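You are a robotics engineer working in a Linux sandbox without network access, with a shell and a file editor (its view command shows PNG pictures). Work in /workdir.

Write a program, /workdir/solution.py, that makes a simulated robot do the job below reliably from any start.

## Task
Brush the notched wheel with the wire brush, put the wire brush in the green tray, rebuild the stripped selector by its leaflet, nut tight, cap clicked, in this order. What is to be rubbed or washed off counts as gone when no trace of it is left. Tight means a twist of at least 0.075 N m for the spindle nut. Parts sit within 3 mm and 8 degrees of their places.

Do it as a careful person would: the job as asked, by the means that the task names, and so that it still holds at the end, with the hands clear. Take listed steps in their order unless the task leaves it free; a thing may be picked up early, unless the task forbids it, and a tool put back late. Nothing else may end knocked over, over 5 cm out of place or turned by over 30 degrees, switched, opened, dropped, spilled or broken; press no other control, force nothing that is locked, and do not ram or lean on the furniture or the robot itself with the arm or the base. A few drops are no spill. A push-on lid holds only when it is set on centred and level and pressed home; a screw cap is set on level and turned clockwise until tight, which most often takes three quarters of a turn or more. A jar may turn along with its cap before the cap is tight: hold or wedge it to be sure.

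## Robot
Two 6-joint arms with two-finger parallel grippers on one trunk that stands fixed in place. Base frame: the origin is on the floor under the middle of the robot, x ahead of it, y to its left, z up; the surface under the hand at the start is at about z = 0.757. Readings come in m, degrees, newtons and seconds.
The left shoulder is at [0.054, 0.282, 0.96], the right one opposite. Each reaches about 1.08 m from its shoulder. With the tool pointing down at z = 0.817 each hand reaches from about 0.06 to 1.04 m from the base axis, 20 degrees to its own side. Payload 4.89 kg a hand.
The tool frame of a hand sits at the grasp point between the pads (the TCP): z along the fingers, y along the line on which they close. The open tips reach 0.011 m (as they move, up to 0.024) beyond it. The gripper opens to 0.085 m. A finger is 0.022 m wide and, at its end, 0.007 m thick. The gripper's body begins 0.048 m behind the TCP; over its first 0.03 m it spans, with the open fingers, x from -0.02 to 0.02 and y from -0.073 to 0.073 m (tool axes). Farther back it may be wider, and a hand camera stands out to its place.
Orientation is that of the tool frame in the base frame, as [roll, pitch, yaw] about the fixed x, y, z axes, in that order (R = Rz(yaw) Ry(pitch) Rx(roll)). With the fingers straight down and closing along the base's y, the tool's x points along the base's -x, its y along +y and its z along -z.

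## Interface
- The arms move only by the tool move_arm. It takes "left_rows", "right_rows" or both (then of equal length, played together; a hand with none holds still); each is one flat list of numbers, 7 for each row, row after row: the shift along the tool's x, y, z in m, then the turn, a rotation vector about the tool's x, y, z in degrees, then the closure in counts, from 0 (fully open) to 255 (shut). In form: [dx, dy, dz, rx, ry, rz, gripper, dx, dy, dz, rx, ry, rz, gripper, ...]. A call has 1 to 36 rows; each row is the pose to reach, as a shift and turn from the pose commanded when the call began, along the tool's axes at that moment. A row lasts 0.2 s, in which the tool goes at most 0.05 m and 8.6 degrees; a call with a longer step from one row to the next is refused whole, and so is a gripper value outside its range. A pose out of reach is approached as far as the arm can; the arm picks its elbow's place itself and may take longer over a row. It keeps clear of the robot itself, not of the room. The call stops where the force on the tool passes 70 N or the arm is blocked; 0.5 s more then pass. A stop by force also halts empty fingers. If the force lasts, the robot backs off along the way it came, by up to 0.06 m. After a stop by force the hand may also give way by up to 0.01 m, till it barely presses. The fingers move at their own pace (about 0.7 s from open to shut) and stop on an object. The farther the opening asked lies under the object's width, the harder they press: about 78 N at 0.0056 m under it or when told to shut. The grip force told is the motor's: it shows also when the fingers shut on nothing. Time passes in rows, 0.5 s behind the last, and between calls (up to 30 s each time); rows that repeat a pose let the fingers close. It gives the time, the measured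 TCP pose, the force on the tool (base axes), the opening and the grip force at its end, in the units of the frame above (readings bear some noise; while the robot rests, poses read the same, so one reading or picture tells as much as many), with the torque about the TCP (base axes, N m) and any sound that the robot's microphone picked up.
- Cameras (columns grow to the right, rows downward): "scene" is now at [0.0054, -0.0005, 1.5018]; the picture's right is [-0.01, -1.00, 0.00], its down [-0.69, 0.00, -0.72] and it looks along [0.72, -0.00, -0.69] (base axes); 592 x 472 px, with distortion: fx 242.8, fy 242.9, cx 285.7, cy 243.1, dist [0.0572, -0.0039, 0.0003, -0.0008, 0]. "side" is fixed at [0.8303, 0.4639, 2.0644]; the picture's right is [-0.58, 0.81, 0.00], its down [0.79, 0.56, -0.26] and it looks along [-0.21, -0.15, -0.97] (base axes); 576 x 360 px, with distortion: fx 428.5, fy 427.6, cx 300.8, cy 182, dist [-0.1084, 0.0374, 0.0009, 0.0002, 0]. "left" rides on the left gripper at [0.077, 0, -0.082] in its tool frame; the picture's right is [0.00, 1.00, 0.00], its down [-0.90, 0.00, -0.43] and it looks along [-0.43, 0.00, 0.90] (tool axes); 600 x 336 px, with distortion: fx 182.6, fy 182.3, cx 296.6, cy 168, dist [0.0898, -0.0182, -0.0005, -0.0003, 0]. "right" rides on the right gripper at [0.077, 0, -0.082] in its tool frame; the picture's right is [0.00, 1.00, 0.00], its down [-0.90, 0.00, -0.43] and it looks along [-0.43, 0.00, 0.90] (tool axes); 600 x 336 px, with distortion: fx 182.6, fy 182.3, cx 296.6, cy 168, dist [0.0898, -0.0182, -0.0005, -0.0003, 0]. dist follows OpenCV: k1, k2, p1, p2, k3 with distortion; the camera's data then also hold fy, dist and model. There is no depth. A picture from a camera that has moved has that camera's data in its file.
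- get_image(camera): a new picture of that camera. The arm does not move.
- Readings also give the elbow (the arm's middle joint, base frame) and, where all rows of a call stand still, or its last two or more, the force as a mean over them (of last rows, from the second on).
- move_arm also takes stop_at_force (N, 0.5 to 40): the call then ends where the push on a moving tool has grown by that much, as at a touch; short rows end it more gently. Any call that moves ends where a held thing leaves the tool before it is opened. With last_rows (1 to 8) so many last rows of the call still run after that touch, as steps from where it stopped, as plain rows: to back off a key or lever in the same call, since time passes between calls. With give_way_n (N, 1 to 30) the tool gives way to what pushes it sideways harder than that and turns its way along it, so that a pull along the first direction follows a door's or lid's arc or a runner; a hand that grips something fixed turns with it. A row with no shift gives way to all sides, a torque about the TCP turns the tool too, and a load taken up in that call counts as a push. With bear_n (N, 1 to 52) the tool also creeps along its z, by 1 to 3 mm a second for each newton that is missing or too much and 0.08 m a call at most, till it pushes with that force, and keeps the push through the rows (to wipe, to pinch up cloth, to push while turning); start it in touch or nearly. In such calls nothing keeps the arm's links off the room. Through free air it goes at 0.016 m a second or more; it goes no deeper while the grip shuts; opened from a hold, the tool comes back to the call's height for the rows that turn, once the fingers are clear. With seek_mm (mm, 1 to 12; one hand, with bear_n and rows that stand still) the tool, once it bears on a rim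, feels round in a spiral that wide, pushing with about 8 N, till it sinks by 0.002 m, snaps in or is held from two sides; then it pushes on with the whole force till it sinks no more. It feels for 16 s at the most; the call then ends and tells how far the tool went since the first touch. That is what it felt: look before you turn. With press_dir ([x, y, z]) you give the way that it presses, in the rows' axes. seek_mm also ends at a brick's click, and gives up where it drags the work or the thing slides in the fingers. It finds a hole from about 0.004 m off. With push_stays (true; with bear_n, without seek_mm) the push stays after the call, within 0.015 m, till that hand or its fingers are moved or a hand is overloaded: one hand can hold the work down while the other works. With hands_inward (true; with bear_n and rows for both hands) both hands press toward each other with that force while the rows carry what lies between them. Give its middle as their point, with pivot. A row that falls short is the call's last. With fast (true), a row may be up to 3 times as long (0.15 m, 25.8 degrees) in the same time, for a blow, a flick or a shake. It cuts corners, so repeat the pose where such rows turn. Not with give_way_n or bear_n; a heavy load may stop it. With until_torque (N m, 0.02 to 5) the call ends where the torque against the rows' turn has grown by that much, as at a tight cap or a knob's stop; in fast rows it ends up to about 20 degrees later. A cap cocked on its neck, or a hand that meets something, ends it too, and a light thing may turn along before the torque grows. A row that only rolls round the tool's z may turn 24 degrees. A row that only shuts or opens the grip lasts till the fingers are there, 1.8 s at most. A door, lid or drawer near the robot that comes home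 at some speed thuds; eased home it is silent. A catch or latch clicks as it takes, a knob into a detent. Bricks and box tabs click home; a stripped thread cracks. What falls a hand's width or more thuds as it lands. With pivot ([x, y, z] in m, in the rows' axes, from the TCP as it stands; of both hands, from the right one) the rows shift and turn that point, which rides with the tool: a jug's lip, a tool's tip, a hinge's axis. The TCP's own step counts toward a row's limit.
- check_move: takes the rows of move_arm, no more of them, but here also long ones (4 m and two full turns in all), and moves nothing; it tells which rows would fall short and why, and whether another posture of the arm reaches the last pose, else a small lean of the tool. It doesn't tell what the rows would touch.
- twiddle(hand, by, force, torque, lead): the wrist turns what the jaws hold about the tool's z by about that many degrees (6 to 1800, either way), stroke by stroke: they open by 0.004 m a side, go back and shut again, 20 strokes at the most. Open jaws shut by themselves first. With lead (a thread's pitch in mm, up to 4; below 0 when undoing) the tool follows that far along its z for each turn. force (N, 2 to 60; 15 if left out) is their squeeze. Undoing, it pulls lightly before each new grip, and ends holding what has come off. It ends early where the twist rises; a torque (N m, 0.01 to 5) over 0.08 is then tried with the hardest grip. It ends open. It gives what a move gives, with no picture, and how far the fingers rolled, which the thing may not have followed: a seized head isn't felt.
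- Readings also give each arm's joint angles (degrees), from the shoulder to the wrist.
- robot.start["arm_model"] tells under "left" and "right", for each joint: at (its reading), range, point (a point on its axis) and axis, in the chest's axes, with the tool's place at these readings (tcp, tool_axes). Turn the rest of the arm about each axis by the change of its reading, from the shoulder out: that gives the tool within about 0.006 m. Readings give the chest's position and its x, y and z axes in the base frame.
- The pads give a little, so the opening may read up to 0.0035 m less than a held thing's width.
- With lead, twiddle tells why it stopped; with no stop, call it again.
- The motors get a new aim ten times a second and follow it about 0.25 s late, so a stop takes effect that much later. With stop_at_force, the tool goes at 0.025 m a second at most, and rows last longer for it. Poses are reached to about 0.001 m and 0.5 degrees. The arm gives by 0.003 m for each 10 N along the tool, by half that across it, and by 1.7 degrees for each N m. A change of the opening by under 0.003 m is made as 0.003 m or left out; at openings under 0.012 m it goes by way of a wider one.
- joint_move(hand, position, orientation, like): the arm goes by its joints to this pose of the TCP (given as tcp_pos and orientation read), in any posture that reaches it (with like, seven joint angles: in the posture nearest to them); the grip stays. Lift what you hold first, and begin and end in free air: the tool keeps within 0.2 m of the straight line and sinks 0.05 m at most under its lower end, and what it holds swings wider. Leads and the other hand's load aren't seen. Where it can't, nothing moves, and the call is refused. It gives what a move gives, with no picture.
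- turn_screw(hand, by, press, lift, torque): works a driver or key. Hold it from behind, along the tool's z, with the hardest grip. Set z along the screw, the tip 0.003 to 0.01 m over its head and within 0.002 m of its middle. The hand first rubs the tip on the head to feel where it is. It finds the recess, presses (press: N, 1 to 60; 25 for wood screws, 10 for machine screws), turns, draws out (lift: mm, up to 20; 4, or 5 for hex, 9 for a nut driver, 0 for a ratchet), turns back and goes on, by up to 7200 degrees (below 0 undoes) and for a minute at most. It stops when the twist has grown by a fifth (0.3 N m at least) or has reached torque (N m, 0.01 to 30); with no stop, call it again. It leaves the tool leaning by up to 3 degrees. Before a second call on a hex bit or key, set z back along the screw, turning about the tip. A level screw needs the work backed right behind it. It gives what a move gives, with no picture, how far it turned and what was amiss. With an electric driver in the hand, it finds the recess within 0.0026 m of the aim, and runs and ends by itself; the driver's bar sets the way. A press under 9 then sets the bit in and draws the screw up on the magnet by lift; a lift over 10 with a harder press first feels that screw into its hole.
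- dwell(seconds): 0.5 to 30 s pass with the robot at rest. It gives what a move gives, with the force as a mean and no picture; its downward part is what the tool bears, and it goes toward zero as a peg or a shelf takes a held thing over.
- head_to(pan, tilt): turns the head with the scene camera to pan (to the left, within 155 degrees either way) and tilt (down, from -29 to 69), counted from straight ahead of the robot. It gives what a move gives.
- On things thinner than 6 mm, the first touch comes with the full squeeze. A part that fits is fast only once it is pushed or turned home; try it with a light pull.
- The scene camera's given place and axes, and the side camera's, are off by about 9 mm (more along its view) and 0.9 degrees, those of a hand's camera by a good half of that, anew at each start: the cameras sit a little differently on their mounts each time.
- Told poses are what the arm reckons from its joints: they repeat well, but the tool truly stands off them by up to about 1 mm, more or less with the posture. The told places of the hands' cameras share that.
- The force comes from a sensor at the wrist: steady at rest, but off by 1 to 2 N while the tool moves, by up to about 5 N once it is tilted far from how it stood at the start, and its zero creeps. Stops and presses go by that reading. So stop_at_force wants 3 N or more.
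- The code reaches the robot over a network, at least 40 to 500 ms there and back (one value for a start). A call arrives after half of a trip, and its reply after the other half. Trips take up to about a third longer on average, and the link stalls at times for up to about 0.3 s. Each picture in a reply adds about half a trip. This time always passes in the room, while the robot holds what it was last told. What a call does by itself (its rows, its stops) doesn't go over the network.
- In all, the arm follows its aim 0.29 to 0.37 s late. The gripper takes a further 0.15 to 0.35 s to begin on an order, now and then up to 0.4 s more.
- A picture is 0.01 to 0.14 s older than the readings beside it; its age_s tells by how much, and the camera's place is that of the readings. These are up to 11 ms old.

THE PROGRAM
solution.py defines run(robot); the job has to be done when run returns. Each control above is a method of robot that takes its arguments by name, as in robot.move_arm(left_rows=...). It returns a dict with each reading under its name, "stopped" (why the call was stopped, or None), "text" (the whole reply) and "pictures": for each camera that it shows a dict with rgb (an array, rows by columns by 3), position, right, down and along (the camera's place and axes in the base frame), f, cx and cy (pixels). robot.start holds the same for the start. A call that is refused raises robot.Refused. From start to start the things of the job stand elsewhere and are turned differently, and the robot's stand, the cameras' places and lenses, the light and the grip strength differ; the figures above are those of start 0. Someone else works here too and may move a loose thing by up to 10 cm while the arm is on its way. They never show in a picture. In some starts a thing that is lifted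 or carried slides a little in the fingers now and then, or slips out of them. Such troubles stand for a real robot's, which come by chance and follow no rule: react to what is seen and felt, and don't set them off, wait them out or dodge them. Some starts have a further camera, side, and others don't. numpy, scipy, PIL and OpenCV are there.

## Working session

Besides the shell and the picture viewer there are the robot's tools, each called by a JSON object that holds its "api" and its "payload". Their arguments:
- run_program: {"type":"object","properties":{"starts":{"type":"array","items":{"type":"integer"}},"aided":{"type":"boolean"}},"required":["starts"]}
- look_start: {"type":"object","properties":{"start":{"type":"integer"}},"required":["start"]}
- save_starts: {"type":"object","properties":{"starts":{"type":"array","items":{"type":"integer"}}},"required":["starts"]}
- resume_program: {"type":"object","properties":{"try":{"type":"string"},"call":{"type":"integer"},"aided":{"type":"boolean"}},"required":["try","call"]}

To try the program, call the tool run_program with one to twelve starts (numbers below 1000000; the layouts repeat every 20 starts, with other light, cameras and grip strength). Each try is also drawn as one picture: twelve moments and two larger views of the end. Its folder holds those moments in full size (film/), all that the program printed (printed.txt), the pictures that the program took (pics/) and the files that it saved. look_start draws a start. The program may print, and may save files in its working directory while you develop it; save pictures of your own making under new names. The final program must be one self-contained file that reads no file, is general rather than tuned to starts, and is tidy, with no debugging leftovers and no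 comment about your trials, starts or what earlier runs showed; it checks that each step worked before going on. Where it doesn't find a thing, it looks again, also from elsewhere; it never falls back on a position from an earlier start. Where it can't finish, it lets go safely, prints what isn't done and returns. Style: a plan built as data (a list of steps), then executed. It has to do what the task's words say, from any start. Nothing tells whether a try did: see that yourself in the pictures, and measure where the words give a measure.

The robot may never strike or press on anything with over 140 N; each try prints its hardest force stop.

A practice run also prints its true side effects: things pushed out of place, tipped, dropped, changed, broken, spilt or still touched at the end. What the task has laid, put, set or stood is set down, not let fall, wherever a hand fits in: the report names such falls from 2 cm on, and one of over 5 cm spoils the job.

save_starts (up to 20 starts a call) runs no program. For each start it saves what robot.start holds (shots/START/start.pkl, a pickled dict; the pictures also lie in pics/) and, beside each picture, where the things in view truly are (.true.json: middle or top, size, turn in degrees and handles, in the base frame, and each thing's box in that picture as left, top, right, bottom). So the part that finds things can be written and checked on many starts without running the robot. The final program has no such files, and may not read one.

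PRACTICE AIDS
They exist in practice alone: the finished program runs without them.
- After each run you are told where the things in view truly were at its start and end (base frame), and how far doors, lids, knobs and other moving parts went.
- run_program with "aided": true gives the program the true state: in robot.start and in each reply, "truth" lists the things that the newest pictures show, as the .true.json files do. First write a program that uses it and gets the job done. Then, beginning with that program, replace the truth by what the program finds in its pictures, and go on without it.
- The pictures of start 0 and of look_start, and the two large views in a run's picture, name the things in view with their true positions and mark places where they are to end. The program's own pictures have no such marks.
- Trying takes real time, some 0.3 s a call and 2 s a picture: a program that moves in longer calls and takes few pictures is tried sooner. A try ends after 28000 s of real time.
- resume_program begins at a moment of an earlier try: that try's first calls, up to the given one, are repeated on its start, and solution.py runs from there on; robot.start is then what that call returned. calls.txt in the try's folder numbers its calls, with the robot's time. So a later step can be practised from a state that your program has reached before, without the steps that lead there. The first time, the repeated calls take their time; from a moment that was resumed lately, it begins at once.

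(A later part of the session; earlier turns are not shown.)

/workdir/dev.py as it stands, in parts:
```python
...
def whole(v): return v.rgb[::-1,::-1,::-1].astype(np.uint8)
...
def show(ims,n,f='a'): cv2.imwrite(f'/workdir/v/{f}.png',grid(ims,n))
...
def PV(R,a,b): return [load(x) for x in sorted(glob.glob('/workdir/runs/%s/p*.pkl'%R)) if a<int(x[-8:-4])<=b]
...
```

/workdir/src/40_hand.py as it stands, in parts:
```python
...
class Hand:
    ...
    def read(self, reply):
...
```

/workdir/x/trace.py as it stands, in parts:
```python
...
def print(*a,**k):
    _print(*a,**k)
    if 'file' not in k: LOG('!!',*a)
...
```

```bash
cd /workdir && cat src/80_fit.py src/25_parts.py src/27_kinds.py x/dbg.py x/trace.py
```

```text
# ---------------------------------------------------------------- fitting

SELECTOR_TOP = corners((-40, 40), (-30, 30), [62])
THREAD_LEAD, TIGHT, BACKLASH = 1.25, 0.14, 4.5


def check_hold(hand):
    """See that the load has not slid between the pads, and allow for a slight shift."""
    view, held = hand.look(), hand.held
    seen = refine(held, [view], in_plane(hand.pose))
    slide = (seen.middle - held.middle) @ hand.pose[:3, 0]
    if abs(slide) > 2.2 + held.model.radius / 30 or rate(seen, [view]) < 0.11:
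        raise Trouble(f"the {held.model.name} has slid in the fingers")
    hand.load = held.at(shift(slide / 2) @ hand.load.pose)


def sight_selector(shop, hand, facing=None, focus=SELECTOR_TOP, floor=OVER_SELECTOR):
    """Measure the housing's place anew, and how far the wheel and the shift arm are turned on it."""
    for _ in range(3):
        views = shop.inspect(shop.housing.world(focus), hand, floor, facing)
        housing = refine(shop.housing, views, np.diag([5, 5, 0, 0, 0, 3, 0]), (6, 4, 3, 2, 2, 1.5), shop.fitted)
        shop.housing.score = rate(housing, views, shop.fitted)
        if shop.housing.score > 0.2:
            break
        views = shop.sweep(shop.housing.frame(0, 0, 60), NEAR_VIEWS[::2], hand, OVER_SELECTOR)
        area = level_grid(shop.housing.pose, (-115, 115), (-115, 115), 0, 6).reshape(-1, 3)
        for body in search([HOUSING], shop.scale, area, views, Relief(shop.bench, [shop.board]))[:1]:
            shop.move_selector(shift(*body.pose[:3, 3]) @ turn(Z, heading(body.pose[:3, 0])))
    else:
        raise Trouble("the housing is not to be found")
    shop.move_selector(housing.pose)
    for body in shop.fitted:
        if body.model in (ARM, WHEEL):
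            others = [other for other in shop.selector if other is not body]
            pivoting = np.r_[np.radians(np.cross(Z, body.middle - body.pose[:3, 3])), Z, 0][None] * 5
            guesses = [body.at(body.pose @ turn(Z, a - twist(shop, body))) for a in (-12, -6, 0, 6, 12)]
            guesses = [refine(guess, views, pivoting, (3, 2, 1.5), others) for guess in guesses]
            best = max(guesses, key=lambda guess: rate(guess, views, others))
            if rate(best, views, others) * sum(len(best.edges(view, others)[0]) for view in views) > 40:
                body.pose = best.pose
    return views


def twist(shop, body):
    """How far a body is turned against the housing."""
    return heading((inv(shop.housing.pose) @ body.pose)[:3, 0])


def sits(shop, body, views):
    """Whether the views show a fitted body in its place."""
    others = [other for other in shop.selector if other is not body]
    for spin in spins(15, 60) if body.model is NUT else UPRIGHT:
        seen = refine(body.at(body.pose @ spin), views, np.diag([2, 2, 3, 4, 4, 4, 0]), (3, 2, 2, 1.5), others)
        seen.score = rate(seen, views, others, others) * colour_share(seen, views)
        if seen.likeness > 0.55 and length(seen.middle - body.middle) < 2.8:
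            return True
    return False


def is_seen_seated(shop, hand):
    """Whether the part fitted last shows in its place, from one side or another."""
    body = shop.fitted[-1]
    focus, bearing = shop.housing.local(body.feelers), hand.bearing(body.middle)
    looks = (sight_selector(shop, hand, bearing + side, focus, OVER_LYING) for side in (0, 120, -120))
    return any(sits(shop, shop.fitted[-1], views) for views in looks)


def push_home(hand, seat, way, stroke):
    """Push the load along a direction to its seat, from stroke before it.

    If it catches on a rim, feel round; as that would shift the housing when pushing sideways, try again beside then.
    """
    def rest_of_way():
        return (seat - hand.held.pose)[:3, 3] @ way

    def start(aside):
        return hand.holding(shift(*aside - way * stroke) @ seat)

    def creep():
        """Push lightly for as long as the load gets on; tells whether it met anything."""
        before, touched = np.inf, True
        while touched and 1.5 < rest_of_way() < before - 0.5:
            before = rest_of_way()
            touched = hand.touch(shift(*way * (before + 5)) @ hand.aim, force=4 if downward else 3.5)
        return touched

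    downward, across = way[2] < -0.5, np.cross(way, Z)
    for aside in 0.7 * np.array([0 * Z] * 2 if downward else [0 * Z, across, -across, -Z, Z]):
        hand.go(start(aside), step=6)
        check_hold(hand)
        hand.go(start(aside))
        for width in (0, 3, 4) if downward else (0,):
            if width:
                hand.feel_round(width)
            if not creep() and downward:
                break
            if rest_of_way() < 2 + width / 3:
                return
    hand.go(start(aside), step=6)
    raise Trouble(f"the {hand.load.model.name} does not go home")


def put_on(shop, hand, seat, stroke):
    shop.travel(hand, hand.holding(raised(seat, stroke)))
    push_home(hand, seat, -Z, stroke)


def slide_in_arm(shop, hand, seat, stroke):
    """Feel for the floor of the housing's window, and slide the arm along it to the stop."""
    mouth = seat @ shift(0, -stroke)
    shop.travel(hand, hand.holding(mouth @ shift(0, -3, 6)))
    hand.go(hand.holding(raised(mouth, 4)))
    if not hand.touch(hand.holding(raised(mouth, -6)), force=3):
        raise Trouble("the shift arm found no floor")
    floor = (inv(seat) @ hand.held.pose)[2, 3]
    push_home(hand, raised(seat, floor + 1.5), seat[:3, 1], stroke)
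    hand.touch(raised(hand.aim, -4), force=3)


def screw_on_nut(shop, hand, seat, stroke):
    """Run the nut down, then tighten it while bearing on it, so that the housing does not turn along."""
    shop.travel(hand, hand.holding(raised(seat, stroke)))
    check_hold(hand)
    hand.go(hand.holding(raised(seat, stroke)))
    hand.touch(hand.holding(seat))
    rolled = 0
    for _ in range(4):
        reply = hand.twiddle(by=720, force=15, torque=0.05, lead=THREAD_LEAD)
        rolled += float(reply["fingers rolled"])
        if reply["stopped"]:
            break
    if rolled > 3.5 * 360:
        hand.grip(0)
        hand.check_load()
        reply = hand.play([hand.aim @ turn(Z, a) for a in np.linspace(0, 50, 36)], bear_n=12, until_torque=TIGHT)
        if "torque" in (reply["stopped"] or ""):
            return hand.go(hand.aim @ turn(Z, -6), spin=2)
    for _ in range(5):
        if hand.twiddle(by=-720, force=15, lead=-THREAD_LEAD)["stopped"]:
            break
    hand.grip(0)
    raise Trouble("the nut does not run down its thread")


def put_on_lever(shop, hand, seat, stroke):
    """Lower the lever with its roller clear of the wheel, and swing it into the notch, just over the teeth."""
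    put_on(shop, hand, seat @ turn(Z, -9), stroke)
    lifted = raised(hand.held.pose, 2.5)
    hand.go(hand.holding(lifted))
    hand.go(hand.holding(lifted @ turn(Z, 8)), spin=2)
    hand.move(hand.holding(lifted @ turn(Z, 14)), spin=0.5, until_torque=0.06)
    hand.touch(raised(hand.aim, -2), force=3)


def put_on_shoe(shop, hand, seat, stroke):
    """Put the shoe on the pin, and bring the shift arm to the middle with it."""
    arm = shop.mounted(ARM)
    on_pin = arm.frame(*PIN, 9)
    put_on(shop, hand, on_pin, stroke)
    hand.touch(shift(*(seat - on_pin)[:2, 3]) @ hand.aim)
    arm.pose = arm.pose @ turn(Z, -twist(shop, arm))


def plug_in(shop, hand, seat, stroke):
    """Slide an adjuster into its socket, and feel that the socket bears it."""
    shop.travel(hand, hand.holding(seat @ shift(stroke + 2)))
    if hand.gap < 12.7 * shop.scale - 0.6:
        raise Trouble("the cable adjuster has rolled in the fingers")
    push_home(hand, seat, -seat[:3, 0], stroke)
    if not hand.touch(raised(hand.aim, -4), force=3, step=0.5):
        hand.go(hand.holding(seat @ shift(stroke + 2)), step=6)
        raise Trouble("the cable adjuster missed its socket")


def bring_to_seat(shop, part, seat, grips, method, stroke):
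    """Fetch a part and leave it at its seat by the method, which starts stroke before it.

    Tells whether it was held to the end, and so was felt to go home.
    """
    body, hold = make_ready(shop, part, grips, shop.hands, shop.housing.pose @ seat)
    hand = hold.hand
    facing = hand.yaw(hold.tool_at(shop.housing.pose @ seat))
    sight_selector(shop, hand, facing)
    pick(shop, body, hold)
    above = hand.within_reach(hand.holding(shop.housing.pose @ raised(seat, OVER_SELECTOR + 15 - seat[2, 3])))
    if not is_still_there(shop.housing, shop.look_from(hand, above, OVER_LYING), shop.fitted):
        sight_selector(shop, hand, facing)
    try:
        method(shop, hand, shop.housing.pose @ seat, stroke * shop.scale)
    except Trouble:
        if not hand.lost_load or part is NUT:
            raise
    held = not hand.lost_load
    shop.fitted.append(body.at(shop.housing.pose @ seat))
    let_go(hand)
    return held


def fit(shop, part, seat, **how):
    """Bring a part to its seat (in the housing's frame), unless it is there already, and see that it sits."""
    seat = scaled(seat, shop.scale)
    is_there = any(body.model is part and length((body.pose - shop.housing.pose @ seat)[:3, 3]) < 1 for body in shop.fitted)
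    felt_home = is_there or bring_to_seat(shop, part, seat, **how)
    if not is_seen_seated(shop, min(shop.hands, key=lambda hand: length(hand.aim[:3, 3] - shop.housing.middle))):
        body = shop.fitted.pop()
        if not felt_home:
            shop.loose.append(body)
        if not felt_home or locate(shop, part):
            raise Trouble(f"the {part.name} does not sit in its place")
        # It was felt to go home, and it lies nowhere else.
        shop.fitted.append(body)


def centre_wheel(shop, tolerance):
    """Turn the wheel by its hub until it and the spindle, which has some play in it, stand straight."""
    for _ in range(3):
        wheel = shop.mounted(WHEEL)
        if abs(twist(shop, wheel)) < tolerance:
            return
        holds = ways_to_hold(wheel, WHEEL.carries, shop.hands, shop.relief(without=wheel))
        if not holds:
            break
        hand, tool = holds[0].hand, holds[0].tool
        shop.travel(hand, raised(tool, STAND_OFF), holds[0].opening)
        if not hand.touch(tool, force=6, step=4):
            hand.grip(holds[0].grip.width * shop.scale - 1.5)
            for beyond in (BACKLASH, 0):
                hand.go(tool @ turn(Z, twist(shop, wheel) + np.sign(twist(shop, wheel)) * beyond), spin=2)
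            hand.grip(holds[0].opening)
        hand.go(raised(tool, STAND_OFF), step=6)
        sight_selector(shop, hand)
    raise Trouble("the wheel does not stand straight")


def click_cap(shop):
    """Press on the cap with shut fingers, unless it has clicked already."""
    if any(hand.heard_snap for hand in shop.hands):
        return
    hand = shop.nearer_hand(shop.mounted(CAP).middle)
    sight_selector(shop, hand)
    top = shop.mounted(CAP).world((0, 0, 10))
    tool = pointing(top + tip_reach(0) * Z, hand.bearing(top))
    shop.travel(hand, raised(tool, STAND_OFF), 0)
    hand.go(raised(tool, 8), step=6)
    if hand.touch(raised(tool, -4)):
        hand.press_until_snap(55)
    hand.go(raised(tool, STAND_OFF), step=6)
    if not hand.heard_snap:
        raise Trouble("the cap did not click")
# ---------------------------------------------------------------- the parts, at their nominal size
# Each is drawn as it sits in the selector: x to the right, y to the back, z up.

FRONT, SIDE, LYING = turn(X, 90), turn(Z, 90) @ turn(X, 90), turn(Y, 90)
POST, PIN, ROLLER = (-43.7, 26.5), (0, -48.2), (3.2, -26)
SOCKETS = (62, 31.3, 70.5), (62, 9.4, 70.5)
BOARD_SPAN = (-300, 320), (-144.5, 55.5)
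SPINDLE_STAND = (210, 10)
NOTCHES = (-35.6, -17.8, 0, 17.8, 35.6)


def toothed_rim():
    teeth = [(180 + 8.9 * k, 38.5 if k % 2 else 35.5) for k in range(-5, 6)]
    round_part = [(a, 38.5) for a in np.linspace(-135.5, 135.5, 46)[1:-1]]
    return np.array([turn(Z, a)[:2, 0] * radius for a, radius in teeth + round_part])


BOARD = Model([
    Prism(slab(*BOARD_SPAN[0], *BOARD_SPAN[1]), -9, 0, 0.5),
    Prism(slab(196, 224, -4, 24), 0, 18.4, bores=[disc(9.5, *SPINDLE_STAND)], edges=False),
    Prism(slab(103, 110, -34, 38), 0, 8, edges=False), Prism(slab(150.5, 157.5, -34, 38), 0, 8, edges=False),
    Prism(disc(6.5, -240, 11), 0, 9.5, edges=False), Prism(disc(3, -240, 11), 0, 18, edges=False),
    Prism(disc(4.3, -110, -100), 0, 8, edges=False)], 6.0, 1.0)
TRAY = Model([Prism(slab(-150, 150, -40, 40, 6), 0, 14, 0.5, [slab(-146, 146, -36, 36, 3)]),
              Prism(slab(-148, 148, -38, 38), 0, 4, edges=False)], 5.0, 1.0)


def turns(axis, degrees):
    return [turn(axis, d) for d in degrees]


def combined(*choices):
    return [np.linalg.multi_dot([np.eye(4), *poses]) for poses in itertools.product(*choices)]


def is_brass(tint):
    return tint[..., 1] > 0.55


def is_steel(tint):
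    return tint[..., 1] < 0.22


def is_black(tint):
    return (tint[..., 1] < 0.15) & (tint[..., 0] < 0.1)


def is_wood(tint):
    return (tint[..., 0] > 0.05) & (tint[..., 1] > 0.17) & (np.abs(tint[..., 2]) < 0.12)


def is_blue(tint):
    return tint[..., 1] < -0.3


def is_green(tint):
    return tint[..., 2] > 0.22


UPRIGHT = [np.eye(4)]
TILTS = UPRIGHT + [turn(turn(Z, a)[:3, 0], tilt) for tilt in (8, 16, 24) for a in range(0, 360, 30 if tilt > 8 else 60)]
ROLLS = turns(Y, (0, 90, 180, 270))
SHUFFLES = [shift(x, y) for x, y in disc(2, sides=4)]
ALONG_LEVER = [turn(Z, -7)]


def spins(step, span=360):
    return turns(Z, range(0, span, step))


def either_way_up(height):
    return [np.eye(4), shift(0, 0, height) @ turn(X, 180)]


class Grip:
    """A way to hold a part: the fingers close over width on a point, with their tips depth beyond it.

    yaw and roll turn the line on which they close, and lean swings the tool about that line;
    ahead shifts the pads toward the hand's camera. A rough grip may be eased to keep off the ground.
    """

    def __init__(self, point, yaw, width, lean=0.0, depth=3.5, ahead=0.0, cost=0.0, roll=0.0, rough=False):
        self.point, self.width, self.depth, self.ahead, self.cost, self.rough = point, width, depth, ahead, cost, rough
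        self.attitude = turn(Z, yaw) @ turn(X, roll) @ turn(Y, -lean) @ DOWN

    def tool(self, body):
        reach = self.depth * body.scale - tip_reach(self.width * body.scale)
        return body.frame(*self.point) @ self.attitude @ shift(self.ahead, 0, reach)

    def eased(self, body):
        """Tool poses for this grip, with their costs: as it is, shallower, and closing level."""
        tool, point = self.tool(body), body.world(self.point)
        yield self.cost, tool
        if self.rough:
            yield self.cost + 10, raised(tool, 2)
            slope = 90 - angle(tool[:3, 1], Z)
            if 2 < abs(slope) < 21:
                level = shift(*point) @ turn(unit(np.cross(Z, tool[:3, 1])), slope) @ shift(*-point) @ tool
                yield self.cost + abs(slope), level
                yield self.cost + abs(slope) + 10, raised(level, 2)
< truncated lines 351-385 >
...55, 48), (-57.5, 46), (-59.3, 38), (-55, 32.4),
            (-31, 22), (31, 22), (55, 32.4)], 16, 22.7, 1, [slab(-35.5, 35.5, 24, 53.3, 3)], FRONT),
     Prism(slab(-14.2, 14.2, -31, -21), 10, 23.8, 0.3),
     Prism(np.r_[disc(35)[:17], [(-35, -15), (35, -15)]], 22, 56, edges=False),
     Prism(slab(-58, 58, -15, -10), 10, 48, edges=False)],
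    is_steel, (0, 0, 50), turns(Z, range(-150, -29, 2)), [], spacing=2.0, cell=0.6)
BRUSH = Part(
    "wire brush",
    [Prism([(-123, 1), (-90, 4.5), (-60, 10.5), (-30, 16), (0, 20), (30, 17.7), (123, 17.5), (123, 27), (30, 27), (0, 26),
            (-30, 25.3), (-60, 24), (-90, 17.8), (-123, 11.5)], -8.7, 8.7, 2.5, pose=FRONT),
     Prism(slab(32, 114, -7.5, 7.5), 0, 22)],
    is_steel, (0, 0, 23), turns(X, (0, 86, -86)) + [turn(X, 180) @ turn(Y, 1.2)],
    [Grip((x, 0, 22), yaw, 18, lean, depth, cost=abs(x) / 4, roll=roll)
     for roll, depth, last in ((0, 9, 100), (180, 3, 0)) for x in range(-40, last + 1, 20)
     for yaw in (0, 180) for lean in range(-45, 46, 15)],
    rests=turns(X, (0, 128, -128)),
    passes=[(Grip((-15, 0, 22), giving, 9, depth=6, roll=roll, rough=True), Grip((60, 0, 22), taking, 18, depth=9))
            for giving in (0, 180) for roll in (90, -90) for taking in (0, 180)],
    spacing=3.0, cell=0.6)
WHEEL = Part(
    "notched wheel",
    [Prism(toothed_rim(), 0, 10, 0.3, [KEY_HOLE]), Prism(disc(11), 5, 18, 0.7, [KEY_HOLE]),
     Prism(slab(9.3, 23.6, -29.7, -22), 5, 17, 0.5)],
    is_steel, (0, 0, 15), combined(TILTS + ROLLS[2:3], spins(12)),
    [Grip((0, 0, 15), yaw, 22) for yaw in (-20, -55, -90, 160, 125, 90)],
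    passes=[(Grip((0, 0, 5), yaw, 77, 30, roll=180), Grip((0, 0, 16), yaw, 22, 30, 3, -6)) for yaw in (-20, 160)],
    near_misses=turns(Z, NOTCHES), spacing=1.5, cell=0.4)
ARM = Part(
    "shift arm",
    [Prism(slab(-11, 11, -11, 11, 3.5), 0, 12, 0.9, [KEY_HOLE]), Prism(link((0, -14), PIN, 6), 0.1, 9, 0.6),
     Prism(disc(3, *PIN), 5, 19, 0.8)],
    is_steel, (0, 0, 8), combined(spins(5), turns(X, range(-30, 31, 10)), ROLLS + turns(Y, (-22, 22))),
    all_round((0, -35, 4.5), 90, 12) + all_round((0, 0, 6), 90, 22) + all_round((0, -21.6, 5), 0, 65.2, 10),
    rests=turns(Y, (0, 90, -90)), near_misses=SHUFFLES + turns(Y, (-12, 12)))
SPINDLE = Part(
    "spindle",
    [Prism(KEY, 0, 16, 0.5), Prism(disc(6), 15, 40, 0.4), Prism(KEY, 39, 57.4, 0.5), Prism(disc(3.9), 56, 65.5, 1)],
    is_steel, (0, 0, 58), spins(15, 180) + combined(spins(5), [LYING], spins(90, 180)),
    [grip for yaw in range(0, 180, 36) for grip in all_round((0, 0, 28), yaw, 12)],
    twins=spins(180), near_misses=turns(Z, (-45, 45, 90)) + [shift(0, 0, -2), shift(0, 0, 2)])
LEVER = Part(
    "detent lever",
    [Prism(disc(7), 0, 9, 0.8, [disc(3.6)]), Prism(link((1.2, -9), ROLLER, 4.2), 0.3, 4.3, 1),
     Prism(disc(4.5, *ROLLER), -9, 2, 0.5)],
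    is_steel, (0, 0, 5), combined(spins(8), turns(X, range(-36, 37, 9)), turns(Y, range(0, 360, 30)), ALONG_LEVER),
    all_round((0, 0, 4.5), 97, 14) + all_round((1.45, -11.75, 3), 7, 37.5, 10) + all_round((*ROLLER, 1.5), 97, 9, 15),
    rests=combined(turns(X, (-18, -4)) + turns(Y, (90, -90)), ALONG_LEVER), near_misses=SHUFFLES + turns(Y, (-15, 15)))
ADJUSTER = Part(
    "cable adjuster",
    [Prism(disc(6.35, sides=6), 0, 14, 0.3, pose=LYING @ turn(Z, 90)), Prism(disc(2.85), -14, 2, 1.5, pose=LYING)],
    is_brass, (6, 0, 0), spins(10) + combined(spins(20, 60), [LYING]),
    all_round((7, 0, 0), 0, 12.7),
    twins=turns(X, range(0, 360, 60)))
SHOE = Part(
    "brass shoe", [Prism(slab(-9, 9, -6, 6, 1.9), 0, 10, 0.2, [disc(3.1)])],
    is_brass, (0, 0, 5), combined(spins(10, 180), [np.eye(4), FRONT, LYING]),
    all_round((0, 0, 5), 0, 12) + all_round((0, 0, 5), 90, 18) + all_round((4, 0, 5), 0, 12),
    twins=combined(spins(180), either_way_up(10)))
NUT = Part(
    "spindle nut", [Prism(disc(7.45, sides=6), 0, 9, 0.5, [disc(4.2)])],
    is_steel, (0, 0, 5), spins(12, 60) + ON_END_OR_SIDE[1:],
    all_round((0, 0, 4.5), 0, 12.9) + all_round((0, 0, 4.5), 90, 14.9, 10),
    twins=combined(spins(60), either_way_up(9)))
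CAP = Part(
    "pivot cap", [Prism(disc(6.95), 0, 10, 1.4)],
    is_black, (0, 0, 5), ON_END_OR_SIDE, all_round((0, 0, 5), 0, 13.9), twins=spins(15), rests=UPRIGHT + [LYING])
SPRING = Part(
    "lever spring", [Prism(disc(6.4), 0.2, 12.8, 1, [disc(5.4)])],
    is_black, (0, 0, 7), ON_END_OR_SIDE, all_round((0, 0, 6.5), 0, 12.8), twins=combined(spins(15), either_way_up(13)))
KIT = WHEEL, ARM, SPINDLE, LEVER, ADJUSTER, ADJUSTER, SHOE, NUT, CAP, SPRING

import pickle,time as _t,os,traceback,io,resource
np.set_printoptions(precision=2,suppress=True,linewidth=170)
cv2.setNumThreads(1)
DBG={'n':0,'clock':0,'pic':0}
def LOG(*a):
    with open('log.txt','a') as f: print('[%d|%d|c%d]'%(DBG['n'],DBG['clock'],_t.process_time()),*a,file=f)
def SAVE(name,v):
    d={k:x for k,x in v.__dict__.items() if k not in('tint','edge_field','soft_edges','free')}; d['rgb']=d['rgb'].astype(np.uint8); d['hand']=v.hand.name
    pickle.dump(d,open(name+'.pkl','wb')); return v
def TRUTH(rep): return {t['name']:t for t in rep.get('truth',[]) if 'centre' in t}
def EXTRA(rep):
    return ' | '.join(l for l in rep['text'].split('\n') if not l.startswith(('clock','left_','right_','chest','head pan','left joints','right joints')))
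class Spy:
    def __init__(s,r): s.r=r; s.start=r.start; s.Refused=r.Refused
    def __getattr__(s,n):
        def f(**k):
            if DBG['n']>DBG.get('cap',1e9): raise RuntimeError('call cap')
            DBG['n']+=1; rep=getattr(s.r,n)(**k); DBG['clock']=rep.get('clock',DBG['clock'])
            if 'truth' in rep and n=='get_image': DBG['truth']=rep['truth']
            if n!='get_image' and EXTRA(rep): LOG('   >',n,EXTRA(rep).replace('the force on the tool changed by as much as was asked','TOUCH').split('; the commanded pose')[0][:200])
            return rep
        return f
_look=Hand.look
def _lk(self):
    v=_look(self); v.id=DBG['n']; v.truth=DBG.get('truth'); SAVE('p%04d'%v.id,v); return v
Hand.look=_lk
def DUMP(name,obj):
    names={id(v):k for k,v in globals().items() if isinstance(v,Model)}
    def enc(o):
        if isinstance(o,Model): return ('@M',names[id(o)])
        if isinstance(o,View): return ('@V',os.path.abspath(getattr(o,'file','p%04d'%o.id)),o.pose,o.hand.name)
        if isinstance(o,Spy): return None
        if isinstance(o,(Body,Hand,Workshop)): return ('@O',type(o).__name__,{k:enc(v) for k,v in o.__dict__.items() if k not in('reply','hands')})
        if isinstance(o,(list,tuple)): return [enc(x) for x in o]
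        if isinstance(o,dict): return {k:enc(v) for k,v in o.items()}
        return o
    pickle.dump(enc(obj),open(name+'.p','wb'))
def UNDUMP(f,robot=None):
    vs=[]
    def dec(o):
        if isinstance(o,tuple):
            if o[0]=='@M': return globals()[o[1]]
            if o[0]=='@V':
                p=o[1] if os.path.exists(o[1]+'.pkl') else os.path.join(os.path.dirname(os.path.abspath(f)),os.path.basename(o[1]))
                v=View.__new__(View); v.__dict__.update(pickle.load(open(p+'.pkl','rb'))); v.rgb=v.rgb.astype(np.float32); v.correct(inv(v.told)@o[2]); v.file=p; vs.append(v); return v
            x=object.__new__(globals()[o[1]]); x.__dict__.update({k:dec(v) for k,v in o[2].items()})
            if 'robot' in x.__dict__: x.robot=robot
            if o[1]=='Workshop': x.hands=x.left,x.right; DBG['shop']=x
            return x
        if isinstance(o,list): return [dec(x) for x in o]
        if isinstance(o,dict): return {k:dec(v) for k,v in o.items()}
        return o
    r=dec(pickle.load(open(f,'rb')))
    for v in vs:
        if 'shop' in DBG: v.hand=getattr(DBG['shop'],v.hand)
    return r
import json,glob
def _wrap(name,after):
    f=globals()[name]
    def g(*a,**k):
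        r=f(*a,**k)
        try: after(r,*a,**k)
        except Exception: LOG('logfail',name,traceback.format_exc()[-300:])
        return r
    globals()[name]=g
def HF(p): return inv(DBG['shop'].housing.pose)@p
def D(b):
    if b is None: return 'None'
    p=HF(b.pose); return '%s L%.2f %s y%.0f t%.0f'%(b.model.name.split()[-1],b.likeness,apply(inv(DBG['shop'].housing.pose),b.middle).round(1),heading(p[:3,0]),angle(p[:3,2],Z))
def firsts(r):
    o={}
    for b in r: o.setdefault((b.model,round(angle(b.pose[:3,2],Z)/90)),b)
    return ' | '.join([D(r[0])]+['%s %.2f t%d'%(b.model.name.split()[-1],b.likeness,k[1]*90) for k,b in list(o.items())[1:3]]) if r else 'none'
_wrap('search',lambda r,*a:LOG(' search',firsts(r)))
_wrap('search_along',lambda r,*a:LOG(' along',D(r)))
_wrap('confirm',lambda r,shop,b:LOG(' confirm',D(r),'was',D(b)))
_wrap('plan_move',lambda r,*a:r and LOG(' plan_move to',D(r[0].body.at(r[1])),'tool tilt %.0f'%angle(r[0].tool_at(r[1])[:3,2],-Z)))
_wrap('pass_over',lambda r,*a:LOG(' passed to',r.name,r.gap,r.force))
_pick=pick
def pick(shop,body,hold):
    g=hold.grip;LOG(' pick',hold.hand.name,'w',g.width,'ah',g.ahead,'open %.0f cost %.0f tilt %.0f'%(hold.opening,hold.cost,angle(hold.tool[:3,2],-Z)))
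    DBG['rate']=1
    try: _pick(shop,body,hold)
    finally: DBG['rate']=0
    LOG('  gap %.1f of %.1f'%(hold.hand.gap,g.width*body.scale))
_wrap('rate',lambda r,b,*a,**k:DBG.get('rate') and LOG('  rate %.2f'%r,apply(inv(DBG['shop'].housing.pose),b.middle).round(1)))
_ch=check_hold
def check_hold(hand,*a):
    p=hand.load.pose;r=_ch(hand,*a);LOG('  hold',(hand.load.pose-p)[:3,3],rotvec(hand.load.pose@inv(p)));DUMP('h%04d'%DBG['n'],hand.load.at(p));return r
_ss=sight_selector
def sight_selector(shop,*a,**k):
    p=shop.housing.pose;DBG['rate']=1
    try: r=_ss(shop,*a,**k)
    finally: DBG['rate']=0
    d=inv(p)@shop.housing.pose;LOG(' housing moved',d[:2,3],'%.2f'%rotvec(d)[2]);DUMP('v%04d'%DBG['n'],dict(shop=shop,views=r));return r
def _meth(n):
    f=getattr(Hand,n)
    def g(h,*a,**k):
        r=f(h,*a,**k)
        if h.load: p=HF(h.held.pose);LOG('  ',n,(p[:3,3]/h.load.scale).round(1),'y%.0f'%heading(p[:3,0]),'gap %.1f'%h.gap,'F',h.force,'Tz',h.torque[2])
        return r
    setattr(Hand,n,g)
for _n in('touch','feel_round','twiddle'):_meth(_n)
_pl=Hand.play
def _play(h,poses,**k):
    r=_pl(h,poses,**k)
    if length(h.force)>9 or 'until_torque' in k: LOG('   force',h.force,h.torque,'z %.1f'%h.pose[2,3])
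    return r
Hand.play=_play
_print=print
def print(*a,**k):
    _print(*a,**k)
    if 'file' not in k: LOG('!!',*a)
def run(robot):
    cfg=json.load(open('/workdir/cfg.json'));spy=Spy(robot);first=0
    try:
        if robot.start['clock']>5:
            for f in sorted(glob.glob('/workdir/runs/%s/c*.p'%cfg.get('from','*')))[::-1]:
                if 'force' in cfg:
                    f=cfg['force'];shop=UNDUMP(f,spy);_,first,n,clock=os.path.basename(f)[:-2].split('_');first=int(first)
                    for h in shop.hands: h.read(robot.start);h.aim=h.pose;h.opening=0 if h.load else h.gap
                    break
                _,first,n,clock=os.path.basename(f)[:-2].split('_');first=int(first)
                if abs(float(clock)-robot.start['clock'])<cfg.get('slack',3):
                    shop=UNDUMP(f,spy)
                    if all(length(h.pose[:3,3]-np.array(robot.start[h.name+'_tcp_pos'])*1000)<3 for h in shop.hands): break
            else: LOG('no checkpoint',robot.start['clock']);return
            shop.fitted=[b if b.pose[2,3]>500 else b.at(shop.housing.pose@b.pose) for b in shop.fitted]
            DBG['n']=int(n);LOG('resumed',f)
            for h in shop.hands: h.read(robot.start)
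        else: shop=Workshop(spy)
        DBG['shop']=shop
        if 'experiment' in globals(): return experiment(shop)
        for i,step in list(enumerate(PLAN))[first:cfg.get('last',99)]:
            if i: shop.left.read(spy.dwell(seconds=0.5));DUMP('c_%d_%d_%.1f'%(i,DBG['n'],DBG['clock']),shop)
            LOG('STEP',i,step.title);DBG['cap']=DBG['n']+cfg.get('cap',250)*(1.6 if i in(1,2) else 1)
            if i in cfg.get('skip',[]): continue
            if not carry_out(shop,step): LOG('FAILED');break
        else: LOG('ALL DONE')
        shop.left.read(spy.dwell(seconds=0.5));DUMP('c_%d_%d_%.1f'%(i+1,DBG['n'],DBG['clock']),shop)
        if cfg.get('last',99)>20:
            carry_out(shop,Step('empty',empty_hands))
            if shop.fitted: DUMP('final',dict(shop=shop,views=shop.inspect(shop.housing.world(corners((-40, 40), (-30, 30), [62])))))
            carry_out(shop,Step('withdraw',withdraw))
        LOG('END',resource.getrusage(0).ru_maxrss>>10,'MB',[p.name for p in missing_parts(shop)])
    except Exception: LOG('CRASH',traceback.format_exc())

_lk2=Hand.look
def _look3(h):
    v=_lk2(h)
    if h.load and v.truth:
        ts=[t for t in v.truth if 'size' in t and 'centre' in t and t['name'].split()[-1]==h.load.model.name.split()[-1]]
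        if ts:
            t=min(ts,key=lambda t:length(np.array(t['centre'])*1000-h.held.middle));d=(np.array(t['centre'])*1000-h.held.middle)@h.pose[:3,:3]
            k=id(h.load);old=DBG.get('slide',(0,0))
            if old[0]!=k or length(old[1]-d)>1.6:
                DBG['slide']=k,d;LOG('   true-held',d.round(1),'tilt',t['tilt'],'dyaw %.0f'%wrap(t['yaw']-heading(h.held.pose[:3,0])),'SLID' if old[0]==k else '')
    return v
Hand.look=_look3
def STATE(tag=''):
    T=[t for t in DBG.get('truth') or [] if 'size' in t and 'centre' in t];h=[t for t in T if t['name']=='selector housing']
    if not h: return
    h=h[0];s=DBG['shop'].scale;F=shift(*np.array(h['centre'][:2])*1000,h['foot_top_z'][0]*1000)@turn(Z,h['yaw'])@shift(0,-1.5,0);o=[]
    for t in T:
        c=apply(inv(F),np.array(t['centre'])*1000)/s
        if length(c[:2])<85 and c[2]>22 and t is not h: o.append('%s %d,%d,%d y%d t%d'%(t['name'].split()[-1][:4],*c.round(),wrap(t['yaw']-h['yaw']),t['tilt']))
    LOG(' STATE',tag,'h%d'%h['yaw'],' | '.join(o))
_wrap('dirty_notches',lambda r,h:(LOG(' dirty',r),DUMP('d%04d'%DBG['n'],h.load)))
_wrap('search',lambda r,parts,scale,ground,views,relief:DUMP('s%04d'%DBG['n'],dict(shop=DBG['shop'],parts=list(parts),ground=ground,views=views)))
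_wrap('sight_selector',lambda r,*a,**k:STATE())

_wrap('colour_share',lambda r,b,v:DBG.update(seen=b))
def _cs(r,shop,body,views):
    seen=DBG['seen'];d=inv(body.pose)@seen.pose
    LOG(' SEAT',body.model.name.split()[-1],'L%.2f'%seen.likeness,(body.local(seen.middle)-body.model.middle).round(1),rotvec(d).round(),np.round([twist(shop,b) for b in shop.fitted if b.model in (ARM,WHEEL)],1))
_wrap('sits',_cs)

_go=Hand.go
def _go2(h,*g,**k):
    try: return _go(h,*g,**k)
    except Trouble:
        if not h.lost_load: LOG('  GO miss',(h.pose-g[-1])[:3,3],rotvec(inv(g[-1])@h.pose),'at',h.pose[:3,3],h.reply[h.name+'_joint angles'],h.force)
        raise
Hand.go=_go2
_wrap('find_lumps',lambda r,views,relief,grid,prisms,least:least<.05 and not getattr(views[0],'dumped',0) and not setattr(views[0],'dumped',1) and DUMP('l%04d'%DBG['n'],dict(shop=DBG['shop'],views=views,corners=grid[[0,0,-1],[0,-1,0]])))
_wrap('is_still_there',lambda r,b,*a:r or LOG('  NOT THERE',b.model.name))
Hand.heard_snap=False
```

```bash
cd /workdir && cp -r src bak/src034 && cat ed.py && cat dev.py | head -60 && ls runs | tail -5 && grep -n -B6 -A3 "has slid" runs/034*/log.txt | cut -c1-200
```

```text
def sub(f,a,b,n=1):
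    import glob
    f=glob.glob('/workdir/src/%s*.py'%f)[0] if f[0].isdigit() else f
    s=open(f).read()
    assert s.count(a)>=1,(f,a)
    assert n!=1 or s.count(a)==1,(f,a,s.count(a))
    open(f,'w').write(s.replace(a,b))
def fn(f,name,new):
    "replace a def (any indent) by new text"
    import glob,re
    f=glob.glob('/workdir/src/%s*.py'%f)[0] if f[0].isdigit() else f
    L=open(f).read().split('\n')
    i=[k for k,l in enumerate(L) if re.match(r'\s*(def|class) %s\b'%name,l)];assert len(i)==1,(name,i);i=i[0]
    ind=len(L[i])-len(L[i].lstrip());j=i+1
    while j<len(L) and (not L[j].strip() or len(L[j])-len(L[j].lstrip())>ind): j+=1
    if new.strip():
        while not L[j-1].strip(): j-=1
    L[i:j]=new.strip('\n').split('\n') if new.strip() else []
    open(f,'w').write('\n'.join(L))
import glob,pickle,time,sys,json,os,re
for _f in sorted(glob.glob('/workdir/src/*.py')): exec(compile(open(_f).read(),_f,'exec'))
np.set_printoptions(precision=2,suppress=True,linewidth=170)
def load(f):
    v=View.__new__(View); v.__dict__.update(pickle.load(open(f if f.endswith('.pkl') else f+'.pkl','rb'))); v.rgb=v.rgb.astype(np.float32); v.correct(inv(v.told)@v.pose); return v
def crop(v,P,mm=20,size=300,pts=(),aspect=1.0,gamma=0.8):
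    P=np.array(P,float);uv=v.project(P);half=mm*v.focal[0]/((P-v.eye)@v.pose[:3,2]);S=size/2/half
    M=np.array([[-1/S,0,uv[0]+half],[0,-1/S,uv[1]+half*aspect]])
    im=cv2.warpAffine(v.rgb,M,(size,int(size*aspect)),flags=cv2.INTER_CUBIC|cv2.WARP_INVERSE_MAP)
    im=np.ascontiguousarray((255*(im.clip(0,255)/255)**gamma).astype(np.uint8)[...,::-1])
    for Q,col in zip(pts,[(0,0,255),(0,255,0),(255,255,0),(255,0,255)]):
        for u in v.project(np.array(Q,float).reshape(-1,3)):
            x,y=(M[:,2]-u)*S
            if 0<=x<size-1 and 0<=y<im.shape[0]-1: im[int(y):int(y)+2,int(x):int(x)+2]=col
    return im
def whole(v): return v.rgb[::-1,::-1,::-1].astype(np.uint8)
def grid(ims,n):
    ims=list(ims);h=max(i.shape[0] for i in ims);w=max(i.shape[1] for i in ims)
    ims=[cv2.copyMakeBorder(np.ascontiguousarray(i),0,h-i.shape[0],0,w-i.shape[1],0) for i in ims]
    while len(ims)%n: ims.append(np.zeros_like(ims[0]))
    return np.vstack([np.hstack(ims[i:i+n]) for i in range(0,len(ims),n)])
def label(im,t):
    im=np.ascontiguousarray(im);cv2.putText(im,str(t),(3,13),0,0.45,(0,255,255),1,cv2.LINE_AA);return im
def show(ims,n,f='a'): cv2.imwrite(f'/workdir/v/{f}.png',grid(ims,n))
def truth(s):
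    T={}
    for f in glob.glob(f'/workdir/shots/{s%20}/pics/*.true.json'):
        for t in json.load(open(f))['things']:
            if 'centre' in t and 'size' in t:
                n=t['name'].split()[-1];t['c']=np.array(t['centre'])*1000
                if n=='adjuster' and n in T and length(T[n]['c']-t['c'])>10: n='adjuster2'
                T[n]=t
    return T
def rect(v,F,xs,ys,z=0,res=0.2,g=10,gamma=0.8):
    rgb,_=v.colours(level_grid(F,xs,ys,z,res));im=np.ascontiguousarray((255*(rgb/255)**gamma).astype(np.uint8)[::-1,:,::-1])
    if g:
        for x in range(-(-xs[0]//g)*g,xs[1],g):
            for y in range(-(-ys[0]//g)*g,ys[1],g): cv2.circle(im,(int((x-xs[0])/res),im.shape[0]-1-int((y-ys[0])/res)),1 if x or y else 3,(0,0,255) if x%(5*g) or y%(5*g) else (0,255,255),-1)
    return im
def TB(s):
    h=truth(s)['housing'];return shift(*h['c'][:2],h['foot_top_z'][0]*1000)@turn(Z,h['yaw'])@shift(0,-1.5,0)
def views(s,pat='s*'): return [load(f) for f in sorted(glob.glob(sorted(glob.glob(f'/workdir/runs/*_start{s}'))[-1]+f'/{pat}.pkl')) if 'cal.pkl' not in f]
exec(open('/workdir/x/dbg.py').read()); Hand.look=_look; LOG=print
def near(T,p):
    n=min(T,key=lambda n:length((T[n]['c']-p)[:2])+99*(n in('board','housing')));return n if length((T[n]['c']-p)[:2])<45 else '-'
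def short(b): return b.model.name.split()[-1][:4]
def fix(shop):
    if 'board' not in shop.__dict__: shop.board=Body(BOARD,shop.housing.pose,shop.scale)
    return shop
def TT(views):
    o=[]
    for v in views:
        for t in v.truth or []:
            if 'centre' in t and 'size' in t and not any(t['name']==u['name'] and length(np.subtract(t['centre'],u['centre']))<.005 for u in o): t['c']=np.array(t['centre'])*1000;o.append(t)
    return o
PARTS={p.name.split()[-1]:p for p in (*KIT,BRUSH)}
def tpart(t): return PARTS.get(t['name'].split()[-1]) if t['name'] not in('domed hub cap','roller lever','selector wheel') else None
def PV(R,a,b): return [load(x) for x in sorted(glob.glob('/workdir/runs/%s/p*.pkl'%R)) if a<int(x[-8:-4])<=b]
def CK(R,i): return UNDUMP(glob.glob('/workdir/runs/%s/c_%d_*.p'%(R,i))[0])
032_start37
032_start38
032_start39
033_start34
034_start34
19-[380|812|c38]  along brush L1.49 [-124.9 -232.3    1.4] y0 t89
20-[380|812|c38]  confirm brush L1.49 [-124.8 -231.5   -0.3] y-0 t90 was brush L0.00 [-125.4 -221.6    5.8] y0 t128
21-[380|812|c38]  pick left w 9 ah 0.0 open 16 cost 18 tilt 0
22-[382|822|c38]   rate 0.34 [-123.7 -231.4   -0.3]
23-[384|827|c38]    grip left 10.9 [-0.2  0.3  0.5] [-0.02 -0.03  0.03]
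24-[385|829|c38]   gap 10.9 of 8.5
25:[388|835|c39] !! brush the notched wheel: the wire brush has slid in the fingers
26-[390|841|c39]    > move_arm heard: thud | stopped in row 16 (left hand): the held thing left the tool
27-[390|841|c39] !! brush the notched wheel: the wire brush slipped from the fingers
28-[400|855|c40]  confirm wheel L1.78 [  85.  -221.8    0. ] y90 t0 was wheel L1.74 [  85.  -221.7    0. ] y90 t0
--
35-[429|916|c67]  along brush L1.27 [ -87.6 -152.2    7. ] y-173 t86
36-[437|931|c68]  confirm brush L1.31 [ -87.9 -152.1    6.8] y-173 t85 was brush L1.27 [ -87.6 -152.2    7. ] y-173 t86
37-[437|931|c68]  pick left w 9 ah 0.0 open 16 cost 21 tilt 5
38-[439|935|c68]   rate 0.35 [ -87.6 -152.     6.8]
39-[441|940|c68]    grip left 10.9 [-0.5  0.8  2.5] [ 0.   -0.06 -0.04]
40-[442|942|c68]   gap 10.9 of 8.5
41:[445|948|c68] !! brush the notched wheel: the wire brush has slid in the fingers
42-[448|958|c68]    > move_arm stopped in row 12 (left hand): TOUCH
43-[448|958|c68]    touch [-132.8 -224.    17.4] y-180 gap 10.9 F [-0.9 -1.5  3.4] Tz 0.09
44-[459|974|c69]  confirm wheel L1.80 [  84.9 -221.8    0. ] y90 t0 was wheel L1.78 [  85.  -221.8    0. ] y90 t0
```

```bash
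cd /workdir && cat > /tmp/t.py <<'E'
exec(open('/workdir/dev.py').read())
vs=PV('034_start34',385,389)+PV('034_start34',442,446)
L=open('runs/034_start34/log.txt').read().split('\n')
for l in L[44:75]: print(l[:170])
for v in vs:
    print(v.id,[(t['name'],t['centre'],t['yaw'],t['tilt']) for t in v.truth or [] if 'brush' in t['name'] and 'centre' in t])
show([cv2.resize(whole(v),None,fx=1.5,fy=1.5) for v in vs],2)
E
python3 /tmp/t.py
```

```text
[468|988|c75]  along brush L1.54 [-124.6 -218.4    1.6] y175 t85
[468|988|c75]  confirm brush L1.54 [-124.6 -218.4    1.6] y175 t85 was brush L0.00 [-125.4 -221.6    5.8] y-180 t128
[468|988|c75]  pick left w 9 ah 0.0 open 16 cost 20 tilt 5
[470|998|c75]   rate 0.32 [-125.2 -218.5    1.6]
[472|1003|c75]    grip left 10.9 [0.4 0.6 2.1] [-0.07 -0.04  0.02]
[473|1005|c75]   gap 10.9 of 8.5
[476|1011|c75]   hold [-0.28  0.    0.  ] [-0. -0. -0.]
[480|1021|c76]    grip right 16.4 [0.  1.9 0.6] [-0.5  -0.02 -0.1 ]
[484|1030|c76]  passed to right 16.400000000000002 [0.  1.9 0.6]
[486|1036|c76]    > move_arm stopped in row 6 (right hand): TOUCH
[486|1036|c76]    touch [ 312.2 -234.3    1.8] y-150 gap 16.4 F [0.4 0.2 0.9] Tz -0.02
[496|1052|c76]  confirm brush L1.63 [ 295.4 -222.5    4.3] y-152 t0 was brush L0.00 [ 294.6 -221.2    4.2] y-150 t0
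[496|1052|c77]  pick right w 18 ah 0.0 open 25 cost 18 tilt 0
[498|1056|c77]   rate 0.47 [ 296.8 -223.     4.3]
[500|1061|c77]    grip right 17.1 [ 0.8 -0.8  0.6] [0.11 0.09 0.  ]
[501|1063|c77]   gap 17.1 of 17.0
[511|1079|c78]  confirm wheel L1.78 [  84.9 -221.9    0. ] y90 t0 was wheel L1.80 [  84.9 -221.8    0. ] y90 t0
[511|1079|c78]  pick left w 22 ah 0.0 open 29 cost 20 tilt 0
[514|1083|c78]   rate 0.46 [  84.8 -221.7    0. ]
[516|1088|c78]    grip left 20.6 [-0.3  0.1  0.7] [-0.04 -0.07 -0.01]
[517|1090|c78]   gap 20.6 of 20.8
[522|1102|c78]    true-held [-0.8  0.1 -0.4] tilt 45 dyaw 0 
[522|1102|c78]  dirty [-35.6, -17.8, 0, 17.8, 35.6]
[523|1102|c78]   hold [-0.42  0.    0.  ] [0. 0. 0.]
[527|1111|c78]    > move_arm stopped in row 8 (right hand): TOUCH
[527|1111|c78]    touch [ 111.2 -132.5   73.4] y-90 gap 16.8 F [0.8 1.7 1.3] Tz -0.01
[533|1134|c78]    > move_arm stopped in row 10 (right hand): TOUCH
[533|1134|c78]    touch [ 110.5 -132.6   72.5] y-90 gap 16.8 F [0.5 2.1 0.8] Tz -0.05
[540|1158|c78]    > move_arm stopped in row 10 (right hand): TOUCH
[540|1158|c78]    touch [ 110.4 -132.8   72. ] y-90 gap 16.8 F [0.5 1.8 1.5] Tz -0.03
[547|1183|c78]    > move_arm stopped in row 9 (right hand): TOUCH
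388 []
445 []
```

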